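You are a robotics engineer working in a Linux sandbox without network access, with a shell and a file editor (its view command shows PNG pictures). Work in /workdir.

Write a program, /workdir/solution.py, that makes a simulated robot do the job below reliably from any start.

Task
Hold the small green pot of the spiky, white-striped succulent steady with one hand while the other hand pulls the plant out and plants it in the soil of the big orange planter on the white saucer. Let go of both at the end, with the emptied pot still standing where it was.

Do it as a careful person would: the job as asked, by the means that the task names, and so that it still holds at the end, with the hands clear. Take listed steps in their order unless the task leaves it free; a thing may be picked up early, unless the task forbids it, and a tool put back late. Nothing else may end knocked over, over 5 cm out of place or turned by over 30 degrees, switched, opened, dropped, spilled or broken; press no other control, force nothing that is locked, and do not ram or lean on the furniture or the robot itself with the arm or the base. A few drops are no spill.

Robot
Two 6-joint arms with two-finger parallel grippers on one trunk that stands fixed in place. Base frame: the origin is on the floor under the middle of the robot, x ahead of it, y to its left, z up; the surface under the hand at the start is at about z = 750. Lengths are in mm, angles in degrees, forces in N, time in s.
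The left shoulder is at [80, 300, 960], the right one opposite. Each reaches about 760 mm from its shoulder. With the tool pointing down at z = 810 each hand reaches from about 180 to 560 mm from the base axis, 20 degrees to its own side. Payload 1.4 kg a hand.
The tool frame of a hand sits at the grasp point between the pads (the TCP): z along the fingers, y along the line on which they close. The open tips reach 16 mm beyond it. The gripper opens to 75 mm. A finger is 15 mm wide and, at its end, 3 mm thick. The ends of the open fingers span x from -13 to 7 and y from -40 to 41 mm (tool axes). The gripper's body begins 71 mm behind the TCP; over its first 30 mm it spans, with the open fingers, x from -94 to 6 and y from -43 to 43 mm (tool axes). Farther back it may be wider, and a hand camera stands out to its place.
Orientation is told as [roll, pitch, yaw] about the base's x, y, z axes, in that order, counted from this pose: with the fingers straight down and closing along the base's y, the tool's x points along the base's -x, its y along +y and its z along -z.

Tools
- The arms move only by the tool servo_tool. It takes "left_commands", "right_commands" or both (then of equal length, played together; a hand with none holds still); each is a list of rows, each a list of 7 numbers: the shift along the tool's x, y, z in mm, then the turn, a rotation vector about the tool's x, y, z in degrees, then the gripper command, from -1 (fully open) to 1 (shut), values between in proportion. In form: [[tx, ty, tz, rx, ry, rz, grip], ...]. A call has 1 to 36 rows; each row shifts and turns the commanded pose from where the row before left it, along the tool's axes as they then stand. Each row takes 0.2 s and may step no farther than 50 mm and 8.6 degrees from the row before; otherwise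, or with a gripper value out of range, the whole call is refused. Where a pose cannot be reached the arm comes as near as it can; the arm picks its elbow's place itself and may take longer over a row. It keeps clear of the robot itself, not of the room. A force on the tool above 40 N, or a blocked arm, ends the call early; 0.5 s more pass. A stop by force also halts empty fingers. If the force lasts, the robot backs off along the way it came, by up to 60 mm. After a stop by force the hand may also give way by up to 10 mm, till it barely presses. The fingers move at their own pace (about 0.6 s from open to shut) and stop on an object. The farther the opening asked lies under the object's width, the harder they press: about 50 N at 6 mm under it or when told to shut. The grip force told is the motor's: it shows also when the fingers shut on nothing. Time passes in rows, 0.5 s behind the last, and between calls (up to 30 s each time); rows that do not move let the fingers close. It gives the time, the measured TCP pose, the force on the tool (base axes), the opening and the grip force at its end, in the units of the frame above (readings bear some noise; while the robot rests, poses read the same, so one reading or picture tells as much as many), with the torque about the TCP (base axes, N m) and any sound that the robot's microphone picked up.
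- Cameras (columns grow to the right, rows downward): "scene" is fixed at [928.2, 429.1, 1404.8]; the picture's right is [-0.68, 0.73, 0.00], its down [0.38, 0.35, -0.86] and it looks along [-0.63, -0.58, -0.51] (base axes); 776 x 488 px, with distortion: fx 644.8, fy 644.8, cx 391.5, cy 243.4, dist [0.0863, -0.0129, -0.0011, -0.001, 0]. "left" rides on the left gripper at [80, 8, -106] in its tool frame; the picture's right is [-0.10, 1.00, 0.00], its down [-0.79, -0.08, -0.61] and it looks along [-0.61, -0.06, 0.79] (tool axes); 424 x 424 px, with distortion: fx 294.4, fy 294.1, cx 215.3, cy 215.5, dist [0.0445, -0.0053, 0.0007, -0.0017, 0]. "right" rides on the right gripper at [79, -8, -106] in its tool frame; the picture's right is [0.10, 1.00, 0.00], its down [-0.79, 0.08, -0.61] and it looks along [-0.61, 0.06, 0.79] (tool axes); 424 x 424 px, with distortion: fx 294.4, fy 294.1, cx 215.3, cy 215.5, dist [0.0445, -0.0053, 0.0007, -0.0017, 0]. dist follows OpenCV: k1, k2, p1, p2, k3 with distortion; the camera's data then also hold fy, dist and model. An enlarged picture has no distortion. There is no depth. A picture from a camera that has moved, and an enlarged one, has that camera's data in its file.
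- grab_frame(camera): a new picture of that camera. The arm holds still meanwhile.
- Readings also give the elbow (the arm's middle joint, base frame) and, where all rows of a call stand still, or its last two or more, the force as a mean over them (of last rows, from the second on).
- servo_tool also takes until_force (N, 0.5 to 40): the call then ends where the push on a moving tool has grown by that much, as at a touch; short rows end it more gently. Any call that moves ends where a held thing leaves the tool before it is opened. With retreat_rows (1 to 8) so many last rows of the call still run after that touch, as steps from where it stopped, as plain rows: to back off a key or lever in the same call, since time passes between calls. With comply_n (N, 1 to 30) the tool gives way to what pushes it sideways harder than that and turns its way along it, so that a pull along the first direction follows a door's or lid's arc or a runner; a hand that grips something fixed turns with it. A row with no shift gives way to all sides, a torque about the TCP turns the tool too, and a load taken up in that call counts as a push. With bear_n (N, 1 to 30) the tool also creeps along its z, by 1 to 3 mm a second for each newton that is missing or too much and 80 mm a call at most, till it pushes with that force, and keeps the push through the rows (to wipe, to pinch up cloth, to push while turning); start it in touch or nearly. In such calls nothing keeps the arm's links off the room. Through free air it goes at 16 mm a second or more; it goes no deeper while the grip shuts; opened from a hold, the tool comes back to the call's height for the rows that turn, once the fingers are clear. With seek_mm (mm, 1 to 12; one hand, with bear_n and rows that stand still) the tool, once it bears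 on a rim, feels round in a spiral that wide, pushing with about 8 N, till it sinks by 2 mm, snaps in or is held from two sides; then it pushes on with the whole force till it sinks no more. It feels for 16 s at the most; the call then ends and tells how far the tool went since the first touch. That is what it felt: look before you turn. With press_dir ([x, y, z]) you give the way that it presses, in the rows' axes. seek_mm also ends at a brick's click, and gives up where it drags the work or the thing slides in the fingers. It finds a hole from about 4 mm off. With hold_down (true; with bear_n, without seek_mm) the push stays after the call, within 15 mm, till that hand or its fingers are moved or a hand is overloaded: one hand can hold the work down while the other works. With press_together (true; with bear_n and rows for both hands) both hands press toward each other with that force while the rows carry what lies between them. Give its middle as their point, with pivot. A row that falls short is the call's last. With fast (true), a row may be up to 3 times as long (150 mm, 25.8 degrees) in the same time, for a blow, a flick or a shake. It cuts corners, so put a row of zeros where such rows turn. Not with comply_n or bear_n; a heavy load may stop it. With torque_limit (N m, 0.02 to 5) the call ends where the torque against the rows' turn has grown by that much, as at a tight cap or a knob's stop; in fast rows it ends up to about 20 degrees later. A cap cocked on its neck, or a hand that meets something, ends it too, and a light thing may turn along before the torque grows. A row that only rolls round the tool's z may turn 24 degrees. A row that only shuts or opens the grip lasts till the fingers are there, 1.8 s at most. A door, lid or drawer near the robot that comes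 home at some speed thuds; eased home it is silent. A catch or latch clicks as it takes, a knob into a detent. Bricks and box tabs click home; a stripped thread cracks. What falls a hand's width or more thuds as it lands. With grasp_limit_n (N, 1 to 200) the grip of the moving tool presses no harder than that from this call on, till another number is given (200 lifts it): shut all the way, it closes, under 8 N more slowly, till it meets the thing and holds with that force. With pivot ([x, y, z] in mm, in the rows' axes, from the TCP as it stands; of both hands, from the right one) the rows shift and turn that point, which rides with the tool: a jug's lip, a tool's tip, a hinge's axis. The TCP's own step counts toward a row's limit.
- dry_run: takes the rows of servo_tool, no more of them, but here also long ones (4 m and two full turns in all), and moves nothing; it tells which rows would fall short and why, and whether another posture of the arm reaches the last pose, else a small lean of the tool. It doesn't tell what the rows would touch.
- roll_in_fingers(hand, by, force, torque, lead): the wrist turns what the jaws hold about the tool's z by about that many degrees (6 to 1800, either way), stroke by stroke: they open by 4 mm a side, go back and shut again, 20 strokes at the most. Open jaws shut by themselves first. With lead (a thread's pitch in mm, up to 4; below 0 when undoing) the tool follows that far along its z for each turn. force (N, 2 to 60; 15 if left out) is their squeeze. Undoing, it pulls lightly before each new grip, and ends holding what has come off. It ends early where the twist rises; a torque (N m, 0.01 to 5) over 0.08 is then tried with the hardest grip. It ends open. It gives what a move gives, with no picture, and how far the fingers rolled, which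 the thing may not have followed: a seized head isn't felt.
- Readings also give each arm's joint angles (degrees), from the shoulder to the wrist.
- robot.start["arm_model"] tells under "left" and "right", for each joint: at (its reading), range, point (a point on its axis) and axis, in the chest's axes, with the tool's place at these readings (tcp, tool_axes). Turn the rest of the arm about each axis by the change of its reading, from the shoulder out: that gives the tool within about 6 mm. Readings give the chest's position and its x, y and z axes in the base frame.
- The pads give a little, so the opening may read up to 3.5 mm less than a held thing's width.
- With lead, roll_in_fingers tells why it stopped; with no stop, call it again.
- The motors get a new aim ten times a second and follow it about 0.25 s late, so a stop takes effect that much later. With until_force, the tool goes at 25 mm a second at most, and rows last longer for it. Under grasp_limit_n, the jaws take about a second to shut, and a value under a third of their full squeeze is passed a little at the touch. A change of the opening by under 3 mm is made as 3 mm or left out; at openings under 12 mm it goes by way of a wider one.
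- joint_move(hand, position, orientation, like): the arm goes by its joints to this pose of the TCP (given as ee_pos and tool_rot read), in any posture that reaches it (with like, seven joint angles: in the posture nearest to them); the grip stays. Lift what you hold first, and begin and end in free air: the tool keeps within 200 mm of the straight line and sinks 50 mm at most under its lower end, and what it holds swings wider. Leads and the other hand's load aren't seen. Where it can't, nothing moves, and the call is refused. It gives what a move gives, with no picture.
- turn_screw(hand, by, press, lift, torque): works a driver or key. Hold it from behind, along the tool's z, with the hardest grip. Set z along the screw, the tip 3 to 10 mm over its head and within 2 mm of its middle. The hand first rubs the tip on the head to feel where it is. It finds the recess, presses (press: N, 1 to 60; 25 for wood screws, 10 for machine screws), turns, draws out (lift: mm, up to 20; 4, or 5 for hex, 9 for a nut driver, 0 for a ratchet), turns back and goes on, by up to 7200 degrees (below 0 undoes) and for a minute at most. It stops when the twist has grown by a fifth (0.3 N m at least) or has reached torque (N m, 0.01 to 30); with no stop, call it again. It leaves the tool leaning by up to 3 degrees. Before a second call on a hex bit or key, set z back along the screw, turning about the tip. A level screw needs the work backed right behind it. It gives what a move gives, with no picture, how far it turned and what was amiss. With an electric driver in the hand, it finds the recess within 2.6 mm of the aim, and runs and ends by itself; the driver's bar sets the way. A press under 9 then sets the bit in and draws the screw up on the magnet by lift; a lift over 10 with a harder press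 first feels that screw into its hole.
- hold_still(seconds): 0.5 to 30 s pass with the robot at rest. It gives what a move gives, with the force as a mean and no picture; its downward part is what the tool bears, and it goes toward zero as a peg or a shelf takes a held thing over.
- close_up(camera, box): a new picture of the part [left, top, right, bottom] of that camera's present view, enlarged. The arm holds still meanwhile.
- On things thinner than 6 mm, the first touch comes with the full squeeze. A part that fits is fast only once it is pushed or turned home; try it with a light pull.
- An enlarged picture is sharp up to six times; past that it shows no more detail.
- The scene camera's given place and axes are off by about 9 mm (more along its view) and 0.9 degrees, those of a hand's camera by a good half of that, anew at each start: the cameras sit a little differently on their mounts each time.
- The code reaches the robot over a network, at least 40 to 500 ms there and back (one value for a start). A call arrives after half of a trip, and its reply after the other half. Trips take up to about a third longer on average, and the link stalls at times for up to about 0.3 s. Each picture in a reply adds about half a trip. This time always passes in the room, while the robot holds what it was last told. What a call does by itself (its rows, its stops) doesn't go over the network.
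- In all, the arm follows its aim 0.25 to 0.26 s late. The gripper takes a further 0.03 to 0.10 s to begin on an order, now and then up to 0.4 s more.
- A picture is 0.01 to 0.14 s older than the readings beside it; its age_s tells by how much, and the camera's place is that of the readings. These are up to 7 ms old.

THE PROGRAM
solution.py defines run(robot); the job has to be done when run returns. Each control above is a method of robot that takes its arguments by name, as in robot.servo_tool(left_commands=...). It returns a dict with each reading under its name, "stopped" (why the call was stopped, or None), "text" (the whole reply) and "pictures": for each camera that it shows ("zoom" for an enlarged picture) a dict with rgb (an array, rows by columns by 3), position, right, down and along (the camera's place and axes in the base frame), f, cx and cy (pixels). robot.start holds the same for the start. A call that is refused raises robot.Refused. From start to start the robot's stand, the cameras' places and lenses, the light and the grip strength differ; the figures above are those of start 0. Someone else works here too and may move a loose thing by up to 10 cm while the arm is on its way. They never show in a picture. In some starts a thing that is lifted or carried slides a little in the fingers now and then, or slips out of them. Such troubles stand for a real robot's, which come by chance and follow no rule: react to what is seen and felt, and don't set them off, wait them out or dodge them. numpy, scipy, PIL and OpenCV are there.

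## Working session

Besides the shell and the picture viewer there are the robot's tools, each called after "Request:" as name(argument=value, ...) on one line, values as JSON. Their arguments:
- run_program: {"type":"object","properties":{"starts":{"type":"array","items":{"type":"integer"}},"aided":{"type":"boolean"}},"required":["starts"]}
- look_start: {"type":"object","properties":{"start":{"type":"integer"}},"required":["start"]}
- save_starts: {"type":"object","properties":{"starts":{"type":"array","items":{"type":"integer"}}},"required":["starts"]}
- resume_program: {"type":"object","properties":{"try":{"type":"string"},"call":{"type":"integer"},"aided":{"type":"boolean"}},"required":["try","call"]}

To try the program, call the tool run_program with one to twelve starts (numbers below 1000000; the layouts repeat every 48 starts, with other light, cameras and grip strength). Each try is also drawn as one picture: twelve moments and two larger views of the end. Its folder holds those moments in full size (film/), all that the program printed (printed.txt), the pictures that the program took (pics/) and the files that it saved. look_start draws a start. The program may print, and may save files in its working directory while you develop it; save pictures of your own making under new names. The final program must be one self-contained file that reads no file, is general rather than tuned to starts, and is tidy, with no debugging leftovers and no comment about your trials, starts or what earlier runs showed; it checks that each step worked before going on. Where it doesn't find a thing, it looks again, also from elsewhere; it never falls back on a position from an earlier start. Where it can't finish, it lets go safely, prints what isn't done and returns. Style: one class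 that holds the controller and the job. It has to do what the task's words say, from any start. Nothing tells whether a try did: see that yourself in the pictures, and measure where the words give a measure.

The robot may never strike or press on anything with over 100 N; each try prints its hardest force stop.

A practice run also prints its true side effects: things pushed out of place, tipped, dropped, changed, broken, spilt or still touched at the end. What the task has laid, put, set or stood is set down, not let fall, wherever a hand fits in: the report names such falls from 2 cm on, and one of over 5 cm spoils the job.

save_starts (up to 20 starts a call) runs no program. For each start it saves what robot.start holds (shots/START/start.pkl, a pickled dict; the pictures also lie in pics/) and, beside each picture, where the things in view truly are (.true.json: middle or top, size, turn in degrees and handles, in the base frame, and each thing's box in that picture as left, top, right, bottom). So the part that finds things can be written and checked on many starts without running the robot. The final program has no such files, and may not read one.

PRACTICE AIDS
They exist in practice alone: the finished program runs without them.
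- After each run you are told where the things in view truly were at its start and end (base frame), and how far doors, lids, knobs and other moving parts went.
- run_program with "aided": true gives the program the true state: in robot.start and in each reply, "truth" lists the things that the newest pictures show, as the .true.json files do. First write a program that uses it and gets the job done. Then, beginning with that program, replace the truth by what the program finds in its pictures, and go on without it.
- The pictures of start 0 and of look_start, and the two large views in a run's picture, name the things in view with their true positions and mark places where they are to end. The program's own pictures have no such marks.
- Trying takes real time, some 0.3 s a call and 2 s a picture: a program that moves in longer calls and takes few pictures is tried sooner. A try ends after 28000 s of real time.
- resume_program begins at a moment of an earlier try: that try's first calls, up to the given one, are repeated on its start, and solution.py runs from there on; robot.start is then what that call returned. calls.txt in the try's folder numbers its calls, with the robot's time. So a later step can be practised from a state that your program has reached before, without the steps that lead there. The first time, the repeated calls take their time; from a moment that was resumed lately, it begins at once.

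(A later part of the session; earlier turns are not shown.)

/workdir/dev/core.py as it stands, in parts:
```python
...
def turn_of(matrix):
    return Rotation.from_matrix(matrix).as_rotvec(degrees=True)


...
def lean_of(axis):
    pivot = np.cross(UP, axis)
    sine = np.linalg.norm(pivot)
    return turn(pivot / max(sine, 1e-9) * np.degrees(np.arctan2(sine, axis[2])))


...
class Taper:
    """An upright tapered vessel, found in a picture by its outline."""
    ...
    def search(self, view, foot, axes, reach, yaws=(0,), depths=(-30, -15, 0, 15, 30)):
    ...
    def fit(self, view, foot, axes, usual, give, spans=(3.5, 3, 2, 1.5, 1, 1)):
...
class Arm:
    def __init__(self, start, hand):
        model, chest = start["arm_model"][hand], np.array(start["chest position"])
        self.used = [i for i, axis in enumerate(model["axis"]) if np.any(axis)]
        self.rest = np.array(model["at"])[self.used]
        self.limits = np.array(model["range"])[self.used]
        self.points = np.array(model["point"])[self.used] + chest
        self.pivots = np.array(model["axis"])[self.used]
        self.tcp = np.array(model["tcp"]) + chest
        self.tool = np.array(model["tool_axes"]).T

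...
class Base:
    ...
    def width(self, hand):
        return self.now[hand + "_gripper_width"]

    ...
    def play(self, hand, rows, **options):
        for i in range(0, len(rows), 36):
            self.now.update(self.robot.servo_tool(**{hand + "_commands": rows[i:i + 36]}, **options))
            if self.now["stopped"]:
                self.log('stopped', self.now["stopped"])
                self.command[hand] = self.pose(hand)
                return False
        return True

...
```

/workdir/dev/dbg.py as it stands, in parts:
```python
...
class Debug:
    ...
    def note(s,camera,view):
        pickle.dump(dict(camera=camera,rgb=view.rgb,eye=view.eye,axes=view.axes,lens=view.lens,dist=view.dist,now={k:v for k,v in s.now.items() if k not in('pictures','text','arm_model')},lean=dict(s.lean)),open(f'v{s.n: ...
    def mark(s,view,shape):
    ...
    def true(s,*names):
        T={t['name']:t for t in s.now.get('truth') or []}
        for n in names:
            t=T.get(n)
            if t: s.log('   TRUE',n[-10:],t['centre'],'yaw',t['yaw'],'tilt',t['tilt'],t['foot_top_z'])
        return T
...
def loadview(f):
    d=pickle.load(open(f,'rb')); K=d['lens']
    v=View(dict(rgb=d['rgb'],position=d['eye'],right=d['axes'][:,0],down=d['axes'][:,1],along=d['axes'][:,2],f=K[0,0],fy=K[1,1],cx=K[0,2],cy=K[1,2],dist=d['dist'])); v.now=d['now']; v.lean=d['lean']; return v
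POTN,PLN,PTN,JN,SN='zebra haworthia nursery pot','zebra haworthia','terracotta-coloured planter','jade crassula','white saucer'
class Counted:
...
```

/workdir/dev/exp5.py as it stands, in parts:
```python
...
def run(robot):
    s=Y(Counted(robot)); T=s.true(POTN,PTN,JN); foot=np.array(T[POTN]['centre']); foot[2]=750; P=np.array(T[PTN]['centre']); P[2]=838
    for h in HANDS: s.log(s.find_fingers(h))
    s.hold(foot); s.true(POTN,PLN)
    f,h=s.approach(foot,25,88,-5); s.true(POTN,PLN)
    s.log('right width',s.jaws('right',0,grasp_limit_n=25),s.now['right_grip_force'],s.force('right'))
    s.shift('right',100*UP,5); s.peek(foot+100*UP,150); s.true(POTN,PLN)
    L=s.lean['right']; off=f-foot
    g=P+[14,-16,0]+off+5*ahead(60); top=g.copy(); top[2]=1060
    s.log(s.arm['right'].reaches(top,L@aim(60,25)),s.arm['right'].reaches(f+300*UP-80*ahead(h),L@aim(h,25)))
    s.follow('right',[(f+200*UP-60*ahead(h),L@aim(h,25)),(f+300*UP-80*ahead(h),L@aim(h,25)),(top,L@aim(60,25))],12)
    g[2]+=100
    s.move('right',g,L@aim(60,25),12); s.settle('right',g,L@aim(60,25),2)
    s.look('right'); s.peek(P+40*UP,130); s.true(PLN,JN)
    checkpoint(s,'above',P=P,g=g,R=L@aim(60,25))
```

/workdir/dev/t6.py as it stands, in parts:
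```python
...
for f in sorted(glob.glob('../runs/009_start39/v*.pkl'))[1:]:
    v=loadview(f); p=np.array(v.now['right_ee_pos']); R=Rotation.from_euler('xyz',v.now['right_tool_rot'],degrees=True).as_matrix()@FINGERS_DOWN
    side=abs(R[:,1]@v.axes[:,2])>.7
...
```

View /workdir/dev/a.png

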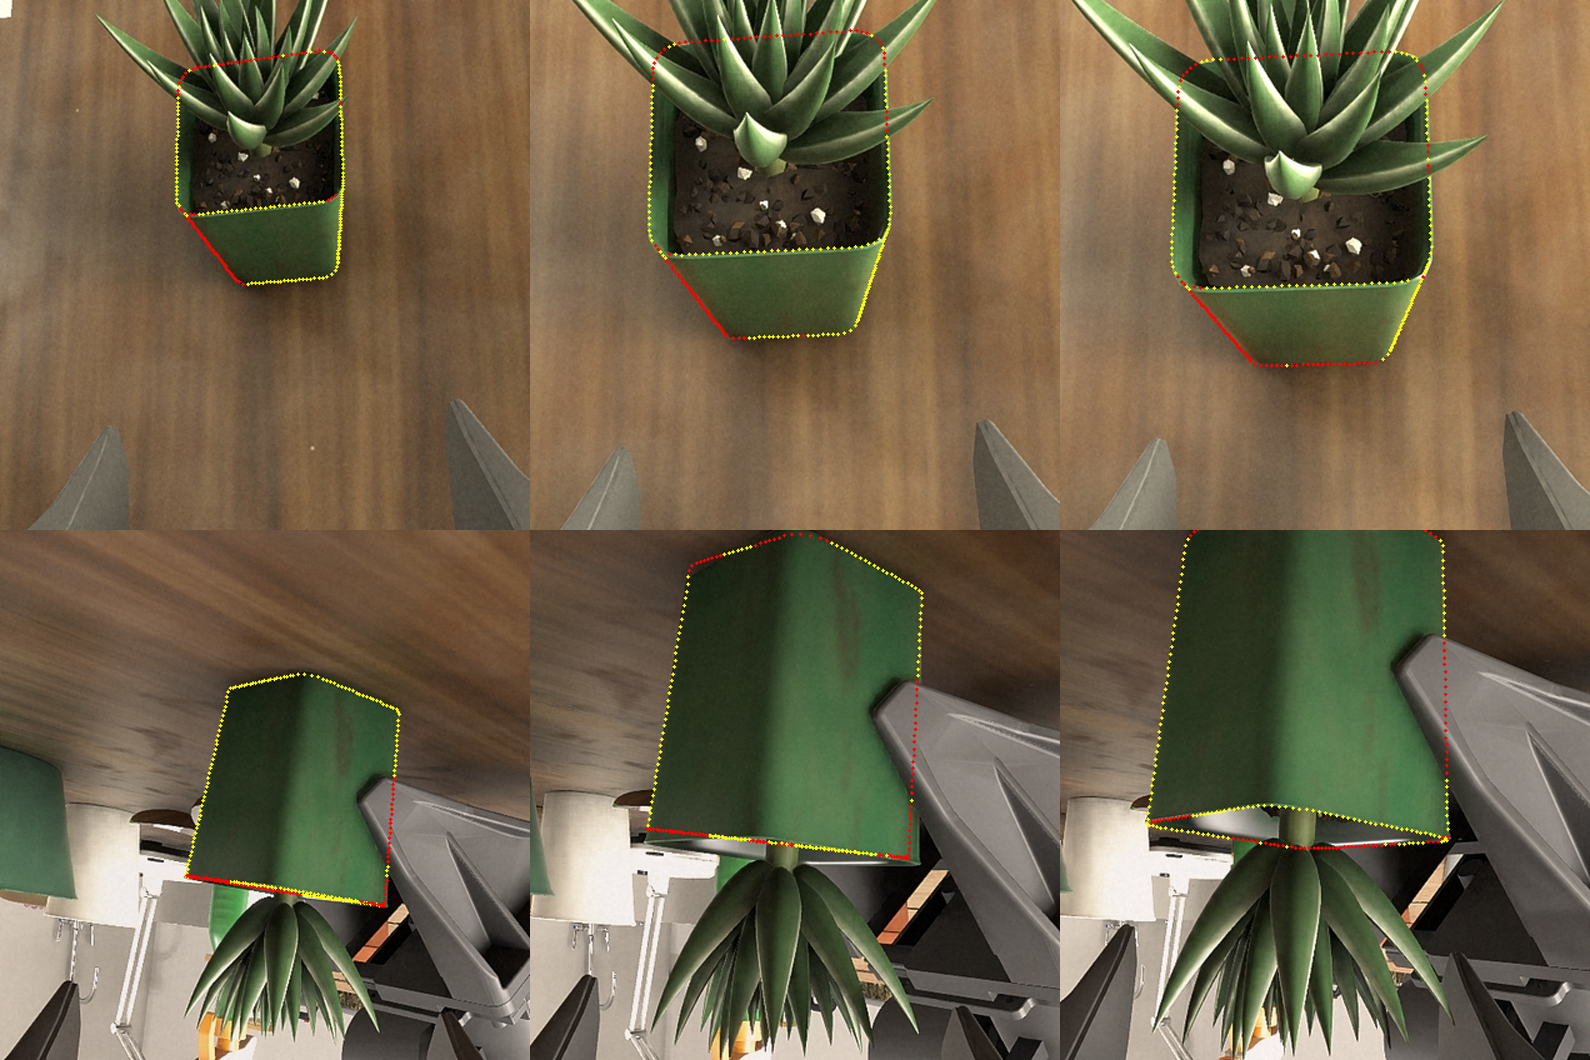

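```bash
cd /workdir/dev; ls ../runs/013_start11/v*; cat > t8.py <<'E'
from dbg import *
def orange(v):
    r,g,b=np.moveaxis(v.smooth,2,0); return np.clip(((r-g)/(r+g+12)-0.2)/0.15,0,1)
def ring(r,z,n=32):
    a=np.arange(n)*2*np.pi/n; return np.c_[r*np.cos(a),r*np.sin(a),np.full(n,z)]
ims=[]
for f in ('v04_right','v05_right','v06_right'):
    v=loadview(f'../runs/013_start11/{f}.pkl')
    for rf in (48,50,52,54,56):
        S=Taper(ring(77.5,121),ring(rf,0),orange)
        _,ft,a=S.search(v,np.array([565,-149,754.]),np.eye(3),50)
        sc,ft,a=S.fit(v,ft,a,np.eye(3),np.array([3,3,.5]))
        tcp=np.array(v.now['right_ee_pos']); L=lean_of(a[:,2])
        print(f,rf,round(sc,2),tcp+L.T@(ft-tcp),turn_of(L))
        if rf==52:
            im=cv2.resize(v.rgb[:,:,::-1],None,fx=2,fy=2,interpolation=cv2.INTER_CUBIC)
            for u,i in zip(*S.debug): cv2.circle(im,tuple(np.round(2*u+.5).astype(int)),1,(0,255,255) if i else (255,0,0),-1)
            ims.append(np.vstack([im[:500,150:700],cv2.resize(np.uint8(255*orange(v)),None,fx=2,fy=2)[:500,150:700,None].repeat(3,2)]))
cv2.imwrite('a.png',np.hstack(ims))
E
python t8.py
```

```text
../runs/013_start11/v00_left.pkl
../runs/013_start11/v01_left.pkl
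../runs/013_start11/v02_right.pkl
../runs/013_start11/v03_right.pkl
../runs/013_start11/v04_right.pkl
../runs/013_start11/v05_right.pkl
../runs/013_start11/v06_right.pkl
../runs/013_start11/v07_scene.pkl
../runs/013_start11/v08_left.pkl
../runs/013_start11/v09_left.pkl
../runs/013_start11/v10_left.pkl
../runs/013_start11/v11_left.pkl
../runs/013_start11/v12_left.pkl
../runs/013_start11/v13_left.pkl
../runs/013_start11/v14_right.pkl
../runs/013_start11/v15_right.pkl
../runs/013_start11/v16_right.pkl
../runs/013_start11/v17_right.pkl
../runs/013_start11/v18_right.pkl
../runs/013_start11/v19_right.pkl
../runs/013_start11/v20_right.pkl
../runs/013_start11/v21_right.pkl
../runs/013_start11/v22_right.pkl
../runs/013_start11/v23_right.pkl
v04_right 48 0.58 [ 571.  -148.3  756.4] [2.3 0.8 0. ]
v04_right 50 0.57 [ 570.8 -147.6  754.8] [2.3 0.3 0. ]
v04_right 52 0.49 [ 571.2 -148.   755.4] [2.3 0.5 0. ]
v04_right 54 0.52 [ 571.7 -148.9  756.3] [2.5 1.  0. ]
v04_right 56 0.47 [ 573.4 -149.8  748.9] [ 3.6 -0.2  0. ]
v05_right 48 0.46 [ 567.7 -148.9  756.2] [3.5 0.1 0. ]
v05_right 50 0.45 [ 567.6 -148.6  756.4] [3.3 0.1 0. ]
v05_right 52 0.45 [ 567.3 -148.6  756.1] [ 3.4 -0.1  0. ]
v05_right 54 0.45 [ 567.3 -148.4  756. ] [ 3.3 -0.1  0. ]
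v05_right 56 0.43 [ 567.3 -148.3  756. ] [ 3.3 -0.2  0. ]
v06_right 48 0.67 [ 568.2 -150.   758.9] [1.3 0.4 0. ]
v06_right 50 0.65 [ 569.9 -147.7  757.4] [1.5 0.2 0. ]
v06_right 52 0.62 [ 571.3 -145.9  756.2] [1.8 0.1 0. ]
v06_right 54 0.59 [ 572.3 -143.9  754.9] [ 1.9 -0.1  0. ]
v06_right 56 0.54 [ 573.2 -141.9  753.6] [ 2.1 -0.2  0. ]
```

View /workdir/dev/a.png

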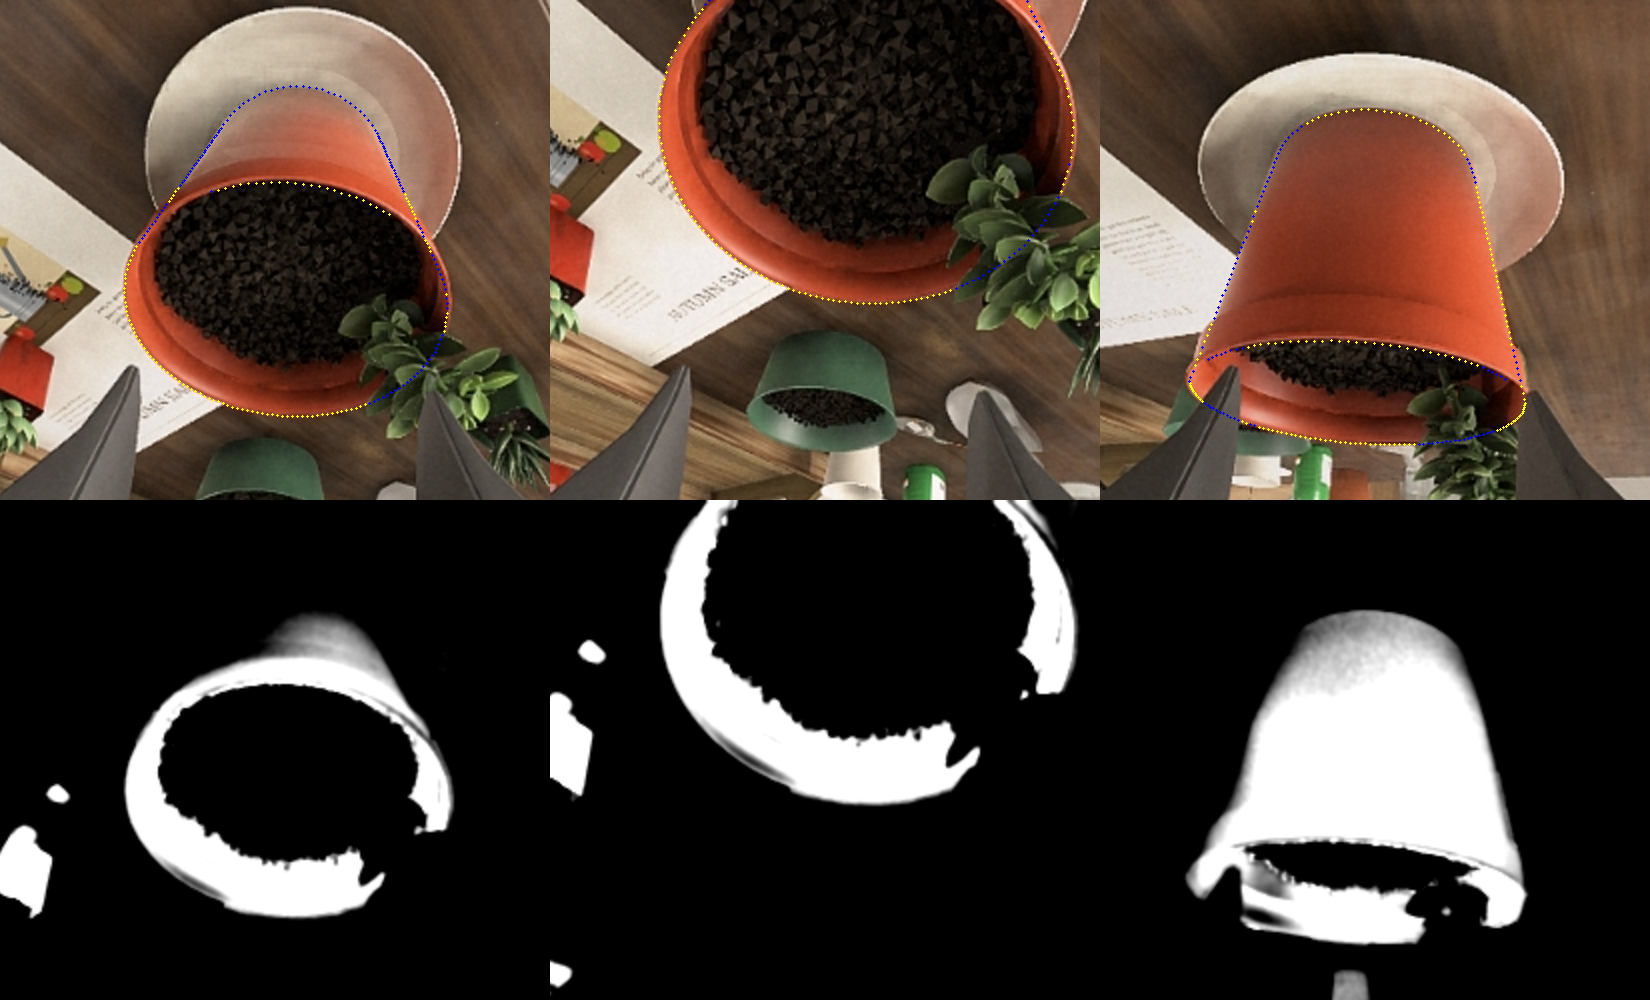

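```bash
cd /workdir/dev; cat > job.py <<'E'
"""Repots the striped succulent: the left hand steadies its pot, the right one plants it in the orange planter.

Lengths are in mm and angles in degrees. The arms' readings are off by more than the job allows, so each hand
measures what it is about to touch with its own camera, in the posture in which it will touch it.
"""
from types import SimpleNamespace

import cv2
import numpy as np
from scipy.ndimage import map_coordinates
from scipy.optimize import least_squares
from scipy.signal import find_peaks
from scipy.spatial import ConvexHull
from scipy.spatial.transform import Rotation

UP = np.array([0.0, 0.0, 1.0])
FLAT = np.array([1.0, 1.0, 0.0])
FINGERS_DOWN = np.diag([-1.0, 1.0, -1.0])
HANDS = ("left", "right")
OPEN = 75.0
TABLE_Z = 750.0
TRAVEL_Z = 1050.0

# The hand on the pot lies camera-up, which keeps its fingers and body under the other hand.
HOLD_PITCH, HOLD_HEIGHT, HOLD_BACK, HOLD_FORCE = 44.0, 39.0, 20.0, 15.0
# The hand on the plant takes the rosette where it is widest. Heights count from the pot's foot.
GRIP_PITCH, GRIP_HEIGHT, GRIP_PAST, GRIP_FORCE = 25.0, 88.0, 5.0, 25.0
ROOT_FOOT, ROOT_TOP = 3.0, 51.0
SOIL_UNDER_RIM = 35.0
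TWIST = 15.0


class Trouble(Exception):
    pass


def turn(degrees):
    return Rotation.from_rotvec(degrees, degrees=True).as_matrix()


def turn_of(matrix):
    return Rotation.from_matrix(matrix).as_rotvec(degrees=True)


def norm(v):
    return np.linalg.norm(v)


def unit(v):
    return v / norm(v)


def wrap(angle, period=360):
    return (angle + period / 2) % period - period / 2


def ahead(heading):
    return turn(heading * UP)[:, 0]


def heading_of(v):
    return np.degrees(np.arctan2(v[1], v[0]))


def at_height(point, z):
    return np.array([point[0], point[1], z])


def aim(heading, pitch):
    """Tool axes that point along a heading, pitched below the horizontal, with the camera underneath."""
    return turn(heading * UP) @ turn([0, pitch - 90, 0]) @ FINGERS_DOWN


def lean_of(axes):
    """The shortest turn from the vertical to the z of these axes."""
    pivot = np.cross(UP, axes[:, 2])
    return turn(pivot / max(norm(pivot), 1e-9) * np.degrees(np.arctan2(norm(pivot), axes[2, 2])))


def arm_of(start, hand):
    model, chest = start["arm_model"][hand], np.array(start["chest position"])
    used = [i for i, axis in enumerate(model["axis"]) if np.any(axis)]
    rest, limits, points, pivots = (np.array(model[key])[used] for key in ("at", "range", "point", "axis"))
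    return SimpleNamespace(rest=rest, limits=limits, points=points + chest, pivots=pivots,
                           tcp=np.array(model["tcp"]) + chest, tool=np.array(model["tool_axes"]).T)


def reaches(arm, at, axes, spare=4.0):
    """Whether the arm gets to a pose with some angle to spare in every joint and its elbow still bent."""
    def miss(angles):
        p, r = arm.tcp, arm.tool
        for point, matrix in zip(arm.points[::-1], turn(arm.pivots * (angles - arm.rest)[:, None])[::-1]):
            p, r = point + matrix @ (p - point), matrix @ r
        return np.r_[p - at, 3 * turn_of(r @ axes.T)]

    low, high = arm.limits[:, 0] + spare, arm.limits[:, 1] - spare
    low[2] = 15 + 4 * spare
    return norm(least_squares(miss, arm.rest, bounds=(low, high), max_nfev=40).fun) < 1


def view_of(picture, shift=0.0):
    f = picture["f"]
    axes = np.array([picture[key] for key in ("right", "down", "along")]).T
    return SimpleNamespace(
        rgb=cv2.GaussianBlur(picture["rgb"].astype(np.float32), (0, 0), 0.8),
        size=np.array(picture["rgb"].shape[1::-1]),
        eye=np.array(picture["position"], float) + shift,
        axes=Rotation.from_matrix(axes).as_matrix(),
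        lens=np.array([[f, 0, picture["cx"]], [0, picture.get("fy", f), picture["cy"]], [0, 0, 1]]),
        dist=np.array(picture.get("dist", np.zeros(5)), float))


def project(view, points):
    q = (points - view.eye) @ view.axes
    depth = np.maximum(q[..., 2], 1.0)
    x, y = q[..., 0] / depth, q[..., 1] / depth
    k1, k2, p1, p2, k3 = view.dist
    r2 = np.minimum(x * x + y * y, 4.0)
    gain = 1 + r2 * (k1 + r2 * (k2 + r2 * k3))
    bent = np.stack([x * gain + 2 * p1 * x * y + p2 * (r2 + 2 * x * x),
                     y * gain + 2 * p2 * x * y + p1 * (r2 + 2 * y * y)], -1)
    return bent * view.lens.diagonal()[:2] + view.lens[:2, 2]


def ray(view, uv):
    x, y = cv2.undistortPoints(np.array(uv, float).reshape(1, 1, 2), view.lens, view.dist).ravel()
    return unit(view.axes @ [x, y, 1])


def pixels_per_mm(view, point):
    return view.lens[0, 0] / max((point - view.eye) @ view.axes[:, 2], 30.0)


def shows(view, point):
    uv = project(view, point)
    return np.all((uv > 0) & (uv < view.size))


def box_round(view, point, half):
    k = min(half * pixels_per_mm(view, point), view.size.min() / 2)
    middle = np.clip(project(view, point), k, view.size - k)
    return [int(v) for v in (*(middle - k), *(middle + k))]


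def sample(image, uv):
    if image.ndim == 3:
        return np.stack([sample(image[..., c], uv) for c in range(image.shape[2])], -1)
    return map_coordinates(image, [uv[..., 1], uv[..., 0]], order=1, cval=np.nan)


def green(view):
    r, g, b = np.moveaxis(view.rgb, 2, 0)
    return np.clip(((g - np.maximum(r, 0.9 * b)) / (g + r + 12) + 0.03) / 0.15, 0, 1)


def orange(view):
    r, g, _ = np.moveaxis(view.rgb, 2, 0)
    return np.clip(((r - g) / (r + g + 12) - 0.2) / 0.15, 0, 1)


def ring(half, radius, z, n):
    """A square with rounded corners, which is a circle where the radius is half its width."""
    angle = np.radians(90 * (np.arange(4)[:, None] + (np.arange(n) + 0.5) / n)).ravel()
    corner = np.repeat([[1, 1], [-1, 1], [-1, -1], [1, -1]], n, axis=0) * (half - radius)
    return np.c_[corner + radius * np.c_[np.cos(angle), np.sin(angle)], np.full(4 * n, z)]


def vessel(name, top, foot, height, rounding, lip, colour, z):
    n = 4 if rounding < 1 else 9
    corners = np.vstack([ring(top, rounding * top, height, n), ring(foot, rounding * foot, 0, n)])
    return SimpleNamespace(name=name, corners=corners, top=top, height=height, lip=lip, colour=colour, z=z,
                           grain=height / 40, yaws=(0, 30, -30) if rounding < 1 else (0,))


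POT = vessel("the small green pot", 25.3, 20.5, 58.0, 0.26, 0.0, green, TABLE_Z)
PLANTER = vessel("the orange planter", 77.5, 48.0, 121.0, 1.0, 3.0, orange, TABLE_Z + 4)


def outline(view, shape, foot, axes):
    """Points of the vessel where its colour ends in the picture, and the picture's outward directions there."""
    corners, n = shape.corners, len(shape.corners) // 2
    uv = project(view, foot + corners @ axes.T)
    eye = axes.T @ (view.eye - foot)
    hull = ConvexHull(uv, qhull_options="QJ").vertices
    edges = {frozenset(edge): (*edge, uv.mean(0), 0.0) for edge in zip(hull, np.roll(hull, -1))}
    for i in range(n):
        j, sight = (i + 1) % n, unit(eye - corners[i])
        facing = unit(np.cross(corners[j] - corners[i], corners[i] - corners[i + n])) @ sight
        if facing > 0.2:
            edges.setdefault(frozenset((i, j)), (i, j, uv[i + n], shape.lip))
        elif sight[2] < 0.1 * shape.top / shape.grain / 10:
            edges.pop(frozenset((i, j)), None)
    points, normals = [], []
    for a, b, inside, inset in edges.values():
        normal = unit((uv[b] - uv[a])[::-1] * [1, -1])
        count = max(1, round(norm(corners[b] - corners[a]) / shape.grain))
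        along = corners[a] + np.outer((np.arange(count) + 0.5) / count, corners[b] - corners[a])
        points.append(along * (1 - FLAT * inset / shape.top))
        normals.append(np.tile(normal * np.sign(normal @ (uv[a] - inside)), (count, 1)))
    return np.vstack(points), np.vstack(normals)


def search(view, colour, shape, foot, axes, reach, depths):
    """Slides the outline over the picture round a guess. Gives the best contrast and the foot that has it."""
    half = axes[:, 2] * shape.height / 2
    sight = foot + half - view.eye
    rows, columns = np.ogrid[:colour.shape[0], :colour.shape[1]]
    best = (-np.inf, foot)
    for depth in depths:
        middle = view.eye + sight + unit(sight) * depth
        k, centre = pixels_per_mm(view, middle), project(view, middle)
        points, normals = outline(view, shape, middle - half, axes)
        uv = project(view, middle - half + points @ axes.T) - centre
        r = int(np.abs(uv).max() + 3 * shape.grain * k) + 2
        if r > view.size.max():
            continue
        stencil = np.zeros((2 * r + 1, 2 * r + 1), np.float32)
        for out in (-2.1, -1.4, -0.7, 0.7, 1.4, 2.1):
            at = np.round(uv + out * shape.grain * k * normals + r).astype(int)
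            np.add.at(stencil, (at[:, 1], at[:, 0]), -np.sign(out) / (3 * len(uv)))
        score = cv2.filter2D(colour, -1, stencil, borderType=cv2.BORDER_REPLICATE)
        score[np.hypot(columns - centre[0], rows - centre[1]) > reach * k] = -1
        row, column = np.unravel_index(score.argmax(), score.shape)
        if score[row, column] > best[0]:
            best = (score[row, column], view.eye + ray(view, [column, row]) * (norm(sight) + depth) - half)
    return best


def fit(view, shape, foot, axes, give):
    """Draws the outline onto the picture's edges. Gives the share of it that matches, and the pose.

    give tells by how many degrees the vessel may be expected to turn from the given axes, about x, y and z.
    """
    colour, usual = shape.colour(view), axes
    for span in (3.5, 3, 2, 1.5, 1, 1):
        points, normals = outline(view, shape, foot, axes)
        uv = project(view, foot + points @ axes.T)
        k = pixels_per_mm(view, foot + UP * shape.height / 2) * shape.grain
        wide = max(3, round(1.5 * k))
        steps = np.arange(-int(2 * span * k) - wide - 1, int(2 * span * k) + wide + 2) / 2
        track = uv[:, None] + steps[:, None] * normals[:, None]
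        tint, rgb = sample(colour, track), np.nan_to_num(sample(view.rgb, track))
        total = np.cumsum(np.pad(np.nan_to_num(tint), ((0, 0), (1, 0))), 1)
        i = np.arange(wide, len(steps) - wide)
        drop = (total[:, i] - total[:, i - wide] - total[:, i + wide + 1] + total[:, i + 1]) / wide
        sharp = np.linalg.norm(rgb[:, i + 2] - rgb[:, i - 2], axis=2)
        j = (drop * np.sqrt(sharp) * (1 - 0.3 * (steps[i] / (span * k)) ** 2)).argmax(1)
        strength = drop[np.arange(len(j)), j]
        visible = np.isfinite(tint).all(1)
        good = visible & (strength > 0.15) & (j > 0) & (j < len(i) - 1)
        if good.sum() < 20:
            return 0.0, foot, axes
        edge = uv + steps[i][j][:, None] * normals

        def moved(x):
            turned = turn(x[3:]) @ axes
            return foot + x[:3] + (axes - turned)[:, 2] * shape.height / 2, turned

        def misses(at, turned):
            return ((project(view, at + points @ turned.T) - edge) * normals).sum(1) / k

        def cost(x):
            at, turned = moved(x)
            e = misses(at, turned)[good] / (0.25 * span)
            return np.r_[np.sign(e) * np.sqrt(np.log1p(e * e) * strength[good]), turn_of(turned @ usual.T) / give]

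        foot, axes = moved(least_squares(cost, np.zeros(6), method="lm", max_nfev=100).x)
    matched = good & (np.abs(misses(foot, axes)) < max(0.45, 0.8 / k))
    return matched.sum() / max(visible.sum(), 0.6 * len(visible)), foot, axes


def scan(view, shape):
    """The likeliest places of the vessel on the table, best first."""
    colour, found = shape.colour(view), []
    for x in range(350, 751, 100):
        for y in range(-400, 401, 100):
            tile = np.array([x, y, shape.z])
            if shows(view, tile + UP * shape.height / 2):
                for yaw in shape.yaws:
                    score, foot = search(view, colour, shape, tile, turn(yaw * UP), 70, (0,))
                    if abs(foot[2] - shape.z) < 35:
                        found.append((score, foot, yaw))
    places = []
    for score, foot, yaw in sorted(found, key=lambda f: -f[0]):
        if all(norm(np.cross(unit(foot - view.eye), other - foot)) > shape.top for other, _ in places):
            places.append((foot, yaw))
    return places[:3]


class Repotter:
    def __init__(self, robot):
        self.robot = robot
        self.now = dict(robot.start)
        self.arm = {hand: arm_of(robot.start, hand) for hand in HANDS}
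        self.command = {hand: self.pose(hand) for hand in HANDS}
        self.opening = {hand: OPEN for hand in HANDS}
        self.mount = {hand: np.zeros(3) for hand in HANDS}
        self.lean = {hand: np.eye(3) for hand in HANDS}

    # Moving

    def pose(self, hand):
        tilt = Rotation.from_euler("xyz", self.now[hand + "_tool_rot"], degrees=True).as_matrix()
        return np.array(self.now[hand + "_ee_pos"]), tilt @ FINGERS_DOWN

    def width(self, hand):
        return self.now[hand + "_gripper_width"]

    def bearing(self, hand, point):
        return heading_of(point - self.arm[hand].points[0])

    def play(self, hand, steps, **options):
        rows = [[*map(float, step), float(1 - 2 * self.opening[hand] / OPEN)] for step in steps]
        for i in range(0, len(rows), 36):
            self.now.update(self.robot.servo_tool(**{hand + "_commands": rows[i:i + 36]}, **options))
            if self.now["stopped"]:
                self.command = {h: self.pose(h) for h in HANDS}
                raise Trouble(f"the {hand} hand {self.now['stopped']}")

    def follow(self, hand, poses, pace=25.0):
        """Leads the commanded pose through these poses on straight lines."""
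        at, axes = self.command[hand]
        steps = []
        for goal, goal_axes in poses:
            if not reaches(self.arm[hand], goal, goal_axes, spare=0.5):
                raise Trouble(f"the {hand} hand can't reach {np.round(goal)}")
            swing = turn_of(axes.T @ goal_axes)
            count = int(max(norm(goal - at) / pace, norm(swing) / 6)) + 1
            for _ in range(count):
                steps.append(np.r_[axes.T @ (goal - at), swing] / count)
                axes = axes @ turn(swing / count)
            at = goal
        self.command[hand] = (at, axes)
        self.play(hand, steps)

    def corrected(self, hand, at, axes):
        """The command that makes up for most of what the soft arm still misses of a pose."""
        p, r = self.pose(hand)
        return self.command[hand][0] + 0.75 * (at - p), turn(0.75 * turn_of(axes @ r.T)) @ self.command[hand][1]

    def go(self, hand, at, upright_axes, within=3.0, pace=20.0):
        """Brings the hand to a pose in free air and corrects it till the readings agree."""
        axes = self.lean[hand] @ upright_axes
        self.follow(hand, [(at, axes)], pace)
        for _ in range(6):
            p, r = self.pose(hand)
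            if norm(at - p) < within and norm(turn_of(axes @ r.T)) < 1.2:
                return
            better = self.corrected(hand, at, axes)
            if norm(better[0] - at) > 22:
                break
            self.follow(hand, [better], 10)
        if norm(at - self.pose(hand)[0]) > within + 3:
            raise Trouble(f"the {hand} hand is held back")

    def jaws(self, hand, opening, force=200):
        self.opening[hand] = opening
        self.play(hand, [np.zeros(6)], grasp_limit_n=force)
        return self.width(hand)

    def choose(self, hand, options, poses_of):
        """The first of the options whose poses are all within reach."""
        for option in options:
            if all(reaches(self.arm[hand], at, self.lean[hand] @ axes) for at, axes in poses_of(option)):
                return option
        raise Trouble(f"the {hand} hand has no posture for the work")

    # Looking

    def look(self, camera, box=None):
        if box is None:
            picture = self.robot.grab_frame(camera=camera)["pictures"][camera]
        else:
            picture = self.robot.close_up(camera=camera, box=box)["pictures"]["zoom"]
        return view_of(picture, self.pose(camera)[1] @ self.mount[camera] if camera in HANDS else 0.0)

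    def find_fingers(self, hand):
        """Learns how the camera sits on the hand from where it sees the fingertips at two openings."""
        views, tips = [], []
        at, axes = self.pose(hand)
        for opening in (26, OPEN):
            half = self.jaws(hand, opening) / 2 + 1
            views.append(self.look(hand, [85, 70, 345, 330]))
            tips += [[6, -half, 16], [6, half, 16]]
        tips = at + np.array(sorted(tips, key=lambda tip: tip[1])) @ axes.T
        change = np.log(views[0].rgb + 10) - np.log(views[1].rgb + 10)
        change -= np.median(change, axis=(0, 1))
        change = np.linalg.norm(change, axis=2) + 2 * np.abs(change[..., 0] - change[..., 2])
        mask = cv2.morphologyEx(np.uint8(change > 0.2), cv2.MORPH_OPEN, np.ones((3, 3)))
        _, labels, stats, _ = cv2.connectedComponentsWithStats(mask)
        mask = (labels > 0) & (stats[labels, cv2.CC_STAT_AREA] > 1500)
        skyline = np.where(mask.any(0), mask.argmax(0), len(mask))
        seen = []
        for u in find_peaks(-skyline, prominence=25, distance=40)[0]:
            near = np.arange(max(u - 12, 0), min(u + 13, len(skyline)))
            seen.append([np.average(near, weights=np.maximum(skyline[u] + 4 - skyline[near], 0)), skyline[u]])
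        if len(seen) != 4:
            return False
        best = least_squares(lambda shift: (project(views[1], tips - axes @ shift) - seen).ravel(), np.zeros(3))
        if np.abs(best.fun).max() > 3 or norm(best.x) > 20:
            return False
        self.mount[hand] = best.x
        return True

    def spot(self, camera, shape):
        """Looks for a vessel anywhere on the table. Gives its foot and yaw, or None."""
        wide = self.look(camera)
        for foot, yaw in scan(wide, shape):
            view = self.look(camera, box_round(wide, foot + UP * shape.height / 2, 2.2 * shape.top))
            _, foot = search(view, shape.colour(view), shape, foot, turn(yaw * UP), 12, (-70, -35, 0, 35, 70))
            share, foot, axes = fit(view, shape, foot, turn(yaw * UP), np.array([1, 1, 15]))
            if share > 0.4 and abs(foot[2] - shape.z) < 45:
                middle = foot + UP * shape.height / 2
                sight = middle - view.eye
                middle = middle + sight * (shape.z - foot[2]) / sight[2]
                return at_height(middle, shape.z), wrap(heading_of(axes[:, 0]), 90)
        return None

    def locate(self, shape, hand):
        found = self.spot("scene", shape)
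        if not found:
            raise Trouble(f"{shape.name} wasn't found")
        return found

    def measure(self, hand, shape, foot, yaw, reach, give):
        """Measures a vessel near a guess, in the terms of this hand's readings. Gives its foot and yaw.

        The vessel stands upright, so its seeming lean is the hand's own, which is kept for later moves.
        """
        tcp, lean = self.pose(hand)[0], self.lean[hand]
        foot, axes = tcp + lean @ (foot - tcp), lean @ turn(yaw * UP)
        view = self.look(hand)
        _, foot = search(view, shape.colour(view), shape, foot, axes, reach, np.linspace(-0.7, 0.7, 5) * reach)
        if shape is POT:
            view = self.look(hand, box_round(view, foot + UP * shape.height / 2, 2.4 * shape.top))
        share, foot, axes = fit(view, shape, foot, axes, np.array([give, give, 10]))
        lean = lean_of(axes)
        if share < 0.35 or norm(turn_of(lean)) > 14:
            raise Trouble(f"the {hand} hand doesn't see {shape.name}")
        self.lean[hand] = lean
        return tcp + lean.T @ (foot - tcp), heading_of(lean.T @ axes[:, 0])

    def rim_height(self, centre):
        """The height of the planter's rim as the right camera sees it from just below, else None."""
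        view, tcp, lean = self.look("right"), self.pose("right")[0], self.lean["right"]
        _, labels, stats, _ = cv2.connectedComponentsWithStats(np.uint8(orange(view) > 0.3))
        if len(stats) < 2:
            return None
        wall = labels == 1 + stats[1:, cv2.CC_STAT_AREA].argmax()
        eye = tcp + lean.T @ (view.eye - tcp)
        heights = []
        for column in range(130, view.size[0] - 130, 8):
            rows = np.flatnonzero(wall[:, column])
            if len(rows) > 20:
                sight = lean.T @ ray(view, [column, rows[-1]])
                way, inward = unit(sight * FLAT), (centre - eye) * FLAT
                chord = PLANTER.top ** 2 - inward @ inward + (inward @ way) ** 2
                if sight[2] > 0 and chord > 0:
                    heights.append(eye[2] + (inward @ way - np.sqrt(chord)) * sight[2] / norm(sight * FLAT))
        return np.median(heights) if len(heights) > 10 else None

    # The job

    def survey_planter(self):
        """Finds the planter, a free place in its soil and a heading that keeps the hand off what grows there."""
        foot, _ = self.locate(PLANTER, "right")
        heading = self.bearing("right", foot) + 20
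        over = at_height(foot - 90 * ahead(heading), 1000)
        pitch = self.choose("right", range(70, 44, -5), lambda p: [(over, aim(heading, p))])
        self.follow("right", [(at_height(self.command["right"][0], 1000), aim(0, 70))])
        self.go("right", over, aim(heading, pitch), 8)
        foot, _ = self.measure("right", PLANTER, foot, 0, 50, 3)

        view, tcp = self.look("right"), self.pose("right")[0]
        grid = np.mgrid[-84:85:6, -84:85:6, 10:41:10].reshape(3, -1).T
        grid = grid[np.hypot(grid[:, 0], grid[:, 1]) < 85]
        points = tcp + (foot + UP * PLANTER.height + grid - tcp) @ self.lean["right"].T
        leaves = grid[sample(green(view), project(view, points)) > 0.6]
        taken = heading_of(leaves.mean(0)) if len(leaves) > 40 else None
        offset = np.zeros(3) if taken is None else -16 * ahead(taken)
        bearing = self.bearing("right", foot)
        headings = sorted(np.arange(-60, 61, 5) + bearing, key=lambda h: abs(h - bearing) / 100
                          + (0 if taken is None else max(abs(wrap(h - taken)) - 70, 0)))
        heading = self.choose("right", headings, lambda h: [
            (at_height(foot + offset, z), aim(h + twist, GRIP_PITCH))
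            for z, twist in ((TRAVEL_Z, 0), (870, TWIST), (870, -TWIST))])

        beside = foot - 80 * ahead(heading) + UP * (PLANTER.height + 78)
        self.go("right", beside + 40 * UP, aim(heading, GRIP_PITCH), 8)
        self.go("right", beside, aim(heading, GRIP_PITCH))
        foot, _ = self.measure("right", PLANTER, foot, 0, 25, 3)
        self.bed = SimpleNamespace(foot=foot, offset=offset, heading=heading, lean=self.lean["right"])
        self.follow("right", [(at_height(beside - 40 * ahead(heading), TRAVEL_Z), aim(heading, 40))])

    def hold_pot(self):
        foot, yaw = self.locate(POT, "left")

        def pose(heading, back, up):
            return (foot + (HOLD_HEIGHT + up) * UP - (HOLD_BACK + back) * ahead(heading),
                    aim(heading + 180, 180 - HOLD_PITCH))

        self.follow("left", [(np.array([430, 300, 930.0]), aim(80, 100))])
        for back, up, reach, give in ((80, 55, 45, 3), (55, 15, 15, 2), (0, 0, 0, 0)):
            headings = sorted(np.arange(-120, -59, 2), key=lambda h: abs(wrap(h - yaw, 90)) + abs(h + 90) / 10)
            heading = self.choose("left", headings, lambda h: [pose(h, back, up), pose(h, 0, 0)])
            self.go("left", *pose(heading, back, up), within=3 if reach else 1, pace=20 if reach else 10)
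            if reach:
                foot, yaw = self.measure("left", POT, foot, yaw, reach, give)
        if not 40 < self.jaws("left", 0, HOLD_FORCE) < 56:
            raise Trouble("the left hand didn't get hold of the pot")
        self.pot = SimpleNamespace(foot=at_height(foot, POT.z), yaw=heading + 90, heading=heading)

    def grip_plant(self):
        foot, yaw, heading = self.pot.foot, self.pot.yaw, 40

        def pose(back, up, pitch):
            return foot + (GRIP_HEIGHT + up) * UP + (GRIP_PAST - back) * ahead(heading), aim(heading, pitch)

        self.follow("right", [(at_height(pose(150, 0, 0)[0], TRAVEL_Z), aim(heading, 35))])
        for back, up, pitch, reach, give in ((100, 55, 40, 45, 3), (70, -6, GRIP_PITCH, 20, 3),
                                             (35, -6, GRIP_PITCH, 8, 1)):
            self.go("right", *pose(back, up, pitch))
            foot, yaw = self.measure("right", POT, foot, yaw, reach, give)
        self.go("right", *pose(30, 0, GRIP_PITCH), within=1.5)
        self.go("right", *pose(0, 0, GRIP_PITCH), within=1.5, pace=8)
        if not 44 < self.jaws("right", 0, GRIP_FORCE) < 68:
            raise Trouble("the right hand didn't get hold of the plant")
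        self.held = SimpleNamespace(heading=heading, width=self.width("right"))

    def pull_out(self):
        start, axes = self.pose("right")
        for _ in range(10):
            risen = self.pose("right")[0][2] - start[2]
            if risen > POT.height + 6:
                return
            self.follow("right", [self.corrected("right", start + (risen + 20) * UP, axes)], 4)
        raise Trouble("the plant doesn't come out")

    def carry(self):
        bed, at, axes = self.bed, *self.command["right"]
        back = -ahead(self.held.heading)
        self.follow("right", [(at + 50 * back + 45 * UP, axes), (at_height(at + 90 * back, TRAVEL_Z), axes)], 12)
        self.lean["right"] = bed.lean
        self.go("right", at_height(bed.foot + bed.offset + GRIP_PAST * ahead(bed.heading), TRAVEL_Z),
                aim(bed.heading, GRIP_PITCH), 8, 12)

    def plant(self):
        bed = self.bed
        place, rim = bed.foot + bed.offset + GRIP_PAST * ahead(bed.heading), bed.foot[2] + PLANTER.height
        upright = aim(bed.heading, GRIP_PITCH)
        self.go("right", at_height(place, rim - SOIL_UNDER_RIM + GRIP_HEIGHT + 20), upright, 2, 10)
        for _ in range(16):
            rim = self.rim_height(bed.foot) or rim
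            z = self.pose("right")[0][2]
            missing = z - (rim - SOIL_UNDER_RIM + GRIP_HEIGHT - ROOT_TOP)
            if missing < 2.5:
                return
            at, axes = self.corrected("right", at_height(place, z), self.lean["right"] @ upright)
            high, low = at[2], max(at[2] - min(missing, 12), z - 25)
            self.follow("right", [(at_height(at, height), turn(twist * UP) @ axes) for height, twist in zip(
                np.linspace(high, low, 5)[[1, 2, 3, 4, 4]], (TWIST, -TWIST, TWIST, -TWIST, 0))])
        raise Trouble("the root ball doesn't go all the way into the soil")

    def release_plant(self):
        self.follow("right", [self.pose("right")], 5)
        self.jaws("right", OPEN)
        at, axes = self.pose("right")
        self.go("right", at + 25 * UP, self.lean["right"].T @ axes, 3, 5)
        self.follow("right", [(at + 90 * UP - 30 * ahead(self.bed.heading), axes),
                              (at_height(at - 90 * ahead(self.bed.heading), TRAVEL_Z), axes)], 15)

    def release_pot(self):
        at, axes = self.command["left"]
        self.follow("left", [(at - 6 * UP, axes), (at, axes)], 3)
        self.jaws("left", OPEN)
        back = -ahead(self.pot.heading)
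        self.follow("left", [(at + 45 * back + 30 * UP, axes), (at + 90 * back + 130 * UP, axes)], 12)

    def run(self):
        try:
            for hand in HANDS:
                self.find_fingers(hand)
            self.survey_planter()
            self.hold_pot()
            self.grip_plant()
            self.pull_out()
            self.carry()
            self.plant()
            self.release_plant()
            self.release_pot()
        except Trouble as trouble:
            print("Not done:", trouble)


def run(robot):
    Repotter(robot).run()
E
cat > wrap.py <<'E'
"""dev wrapper: logs the job's steps"""
import pickle, numpy as np, cv2, importlib, traceback, time
import job
np.set_printoptions(precision=1,suppress=True,linewidth=250)
POTN,PLN,PTN,JN,SN='zebra haworthia nursery pot','zebra haworthia','terracotta-coloured planter','jade crassula','white saucer'
S={'n':0,'calls':0,'time':0,'truth':{}}
def fmt(x):
    if isinstance(x,(float,np.floating)): return f'{x:.2f}'
    if isinstance(x,tuple): return '('+' '.join(fmt(y) for y in x)+')'
    if isinstance(x,np.ndarray) and x.shape==(3,3): return 'R'+str(job.turn_of(x))
    if hasattr(x,'corners'): return x.name.split()[-1]
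    if hasattr(x,'lens'): return 'view'
    return str(x)
def log(*a):
    with open('log.txt','a') as f: print(f"[{S['time']:.0f} #{S['calls']}]",*map(fmt,a),file=f)
def truth():
    out=[]
    for n,k in ((POTN,'pot'),(PLN,'plant'),(JN,'jade'),(PTN,'planter')):
        t=S['truth'].get(n)
        if t: out.append(f"{k} {[int(c) for c in t['centre']]} y{t['yaw']:.0f} t{t['tilt']} z{t['foot_top_z'][0]:.0f}")
    return ' | '.join(out)
class Robot:
    def __init__(s,r): s.r=r; s.start=r.start; s.Refused=r.Refused
    def __getattr__(s,k):
        f=getattr(s.r,k)
        def g(**kw):
            S['calls']+=1; r=f(**kw); S['time']=r.get('time',S['time'])
            if r.get('truth'): S['truth'].update({t['name']:t for t in r['truth']})
            if r.get('stopped'): log('STOPPED',r['text'])
            elif k=='servo_tool':
                extra=[l for l in r['text'].splitlines() if l.split(':')[0].strip() not in r and l.strip()]
                if extra: log('TEXT',extra)
            return r
        return g
_fit=job.fit
def fit(view,shape,foot,axes,give):
    r=_fit(view,shape,foot,axes,give); S['n']+=1
    pickle.dump(dict(view={k:(np.float16(v) if k=='rgb' else v) for k,v in vars(view).items()},shape=shape.name,foot=foot,axes=axes,give=give,out=r,truth=dict(S['truth']),now=S.get('now')),open(f"f{S['n']:02d}.pkl",'wb'))
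    im=np.uint8(view.rgb[:,:,::-1]).copy()
    p,_=job.outline(view,shape,r[1],r[2])
    for u in job.project(view,r[1]+p@r[2].T): cv2.circle(im,tuple(np.round(np.clip(u,-1e4,1e4)).astype(int)),1,(0,255,255),-1)
    cv2.putText(im,f'{r[0]:.2f}',(5,40),0,.7,(255,255,255),2); cv2.imwrite(f"m{S['n']:02d}.png",im)
    log('    fit',S['n'],shape,r[0],r[1],r[2]); return r
job.fit=fit
def logged(name,show_truth=False,after=None):
    f=getattr(job.Repotter,name)
    def g(s,*a,**k):
        S['now']={k:v for k,v in s.now.items() if k not in('pictures','text','arm_model','truth')}
        try: r=f(s,*a,**k)
        except Exception as e:
            log(name,'RAISED',repr(e),truth()); raise
        log(name,*[x for x in a if isinstance(x,str) or hasattr(x,'corners')],'->',r,*(after(s,*a) if after else ()),truth() if show_truth else ''); return r
    setattr(job.Repotter,name,g)
have=lambda n:hasattr(job.Repotter,n)
logged('find_fingers',after=lambda s,h:(s.mount[h],))
logged('spot'); logged('measure',after=lambda s,h,*a:('lean',s.lean[h]))
logged('jaws'); logged('rim_height',True,lambda s,*a:('tcp',s.pose('right')[0],'cmd',s.command['right'][0]-s.pose('right')[0],s.width('right')))
for n in ('hold_pot','grip_plant','pull_out','carry','plant','release_plant','release_pot'): logged(n,True,lambda s,*a:(s.width('left'),s.width('right')))
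logged('survey_planter',True,lambda s:(s.bed.foot,s.bed.offset,s.bed.heading))
def run(robot):
    S['truth']={t['name']:t for t in robot.start.get('truth') or []}; log('start',truth())
    job.run(Robot(robot)); log('end',truth())
E
cat > t9.py <<'E'
import sys,pickle,json,glob,time
from job import *
np.set_printoptions(precision=1,suppress=True,linewidth=250)
for n in range(int(sys.argv[1]),int(sys.argv[2])):
    s=pickle.load(open(f'../shots/{n}/start.pkl','rb')); T={t['name']:t for t in (lambda t:t if isinstance(t,list) else t['things'])(json.load(open(glob.glob(f'../shots/{n}/**/*scene*.true.json',recursive=True)[0])))}
    v=view_of(s['pictures']['scene']); out=[]
    for sh,name in ((POT,'zebra haworthia nursery pot'),(PLANTER,'terracotta-coloured planter')):
        t0=time.time(); P=scan(v,sh); c=np.array(T[name]['centre']) if name in T else np.zeros(3)
        out+=[[(round(norm(np.cross(unit(f+UP*sh.height/2-v.eye),c-v.eye))),round(fit(v,sh,f,turn(y*UP),np.array([1,1,15]))[0],2)) for f,y in P],round(time.time()-t0,1)]
    print(n,*[str(o).replace('np.float64','') for o in out])
E
python t9.py 0 30
```

```text
0 [(13, (0.85)), (380, (0.38)), (222, (0.36))] 8.2 [(19, (0.68)), (92, (0.07)), (248, 0.0)] 3.3
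1 [(10, (0.84)), (149, (0.44)), (40, (0.23))] 16.8 [(13, (0.66)), (115, (0.11)), (140, (0.1))] 6.2
2 [(201, (0.34)), (15, (0.57)), (263, (0.26))] 13.5 [(15, (0.61)), (124, (0.09)), (119, 0.0)] 3.9
3 [(7, (0.83)), (35, (0.36)), (108, (0.22))] 10.2 [(2, (0.38)), (122, 0.0), (111, (0.07))] 3.2
4 [(4, (0.53)), (235, (0.34)), (379, (0.5))] 7.8 [(8, (0.61)), (250, (0.13)), (125, (0.08))] 3.0
5 [(19, (0.83)), (208, (0.34)), (165, (0.39))] 11.1 [(17, (0.54)), (131, (0.11)), (142, (0.13))] 4.0
6 [(17, (0.77)), (225, (0.37)), (241, (0.3))] 9.9 [(17, (0.68)), (142, (0.08)), (122, 0.0)] 4.1
7 [(11, (0.7)), (156, (0.4)), (181, 0.0)] 14.0 [(7, (0.56)), (129, 0.0), (112, (0.1))] 5.0
8 [(3, (0.86)), (605, (0.42)), (120, (0.44))] 17.1 [(4, (0.44)), (180, (0.09)), (260, (0.11))] 5.4
9 [(3, (0.64)), (45, (0.4)), (136, (0.3))] 13.5 [(10, (0.62)), (125, (0.1)), (122, 0.0)] 4.0
10 [(19, (0.53)), (183, (0.34)), (260, (0.29))] 14.0 [(15, (0.65)), (128, (0.12)), (132, 0.0)] 4.3
11 [(15, (0.83)), (195, (0.31)), (193, (0.38))] 9.8 [(15, (0.6)), (101, (0.08)), (137, 0.0)] 3.8
12 [(14, (0.85)), (375, (0.46)), (224, (0.37))] 9.1 [(12, (0.81)), (237, 0.0), (93, (0.05))] 3.5
13 [(8, (0.74)), (193, (0.17)), (175, 0.0)] 11.9 [(8, (0.55)), (105, (0.1)), (136, 0.0)] 3.9
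14 [(13, (0.7)), (212, (0.3)), (272, (0.21))] 8.9 [(15, (0.59)), (116, 0.0), (111, (0.1))] 3.1
15 [(37, (0.43)), (169, 0.0), (197, (0.25))] 11.6 [(30, (0.77)), (96, 0.0), (126, (0.13))] 4.6
16 [(6, (0.77)), (226, (0.32)), (206, (0.31))] 8.5 [(10, (0.77)), (128, (0.1)), (119, 0.0)] 2.7
17 [(213, (0.35)), (235, (0.32)), (210, (0.22))] 12.0 [(9, (0.62)), (135, (0.12)), (116, 0.0)] 4.2
18 [(9, (0.71)), (153, (0.19)), (210, (0.44))] 10.5 [(10, (0.58)), (119, (0.08)), (126, 0.0)] 3.2
19 [(7, (0.87)), (142, (0.45)), (43, (0.24))] 16.4 [(7, (0.67)), (180, (0.08)), (111, (0.11))] 6.0
20 [(12, (0.51)), (191, 0.0), (207, (0.24))] 10.5 [(13, (0.5)), (119, 0.0), (134, 0.0)] 3.4
21 [(11, (0.62)), (63, (0.28)), (231, (0.29))] 10.6 [(10, (0.69)), (133, 0.0), (137, (0.09))] 3.6
22 [(23, (0.86)), (228, (0.39)), (141, (0.41))] 16.8 [(16, (0.35)), (271, (0.09)), (140, (0.13))] 5.5
23 [(6, (0.75)), (233, (0.4)), (39, (0.4))] 16.7 [(6, (0.75)), (247, 0.0), (90, (0.15))] 5.7
24 [(9, (0.72)), (231, (0.34)), (230, (0.35))] 12.0 [(6, (0.57)), (247, (0.1)), (133, (0.08))] 4.8
25 [(10, (0.9)), (37, (0.54)), (244, (0.3))] 13.3 [(14, (0.53)), (134, (0.11)), (134, (0.12))] 5.5
26 [(18, (0.74)), (223, (0.45)), (182, (0.35))] 14.7 [(13, (0.58)), (133, 0.0), (114, (0.08))] 4.8
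27 [(10, (0.54)), (224, (0.26)), (45, (0.23))] 14.1 [(8, (0.59)), (83, (0.07)), (129, (0.07))] 5.0
28 [(11, (0.59)), (242, (0.27)), (56, 0.0)] 10.3 [(12, (0.84)), (85, (0.07)), (95, (0.08))] 4.3
29 [(13, (0.83)), (176, (0.41)), (213, (0.26))] 16.2 [(13, (0.55)), (91, (0.07)), (123, 0.0)] 5.7
```

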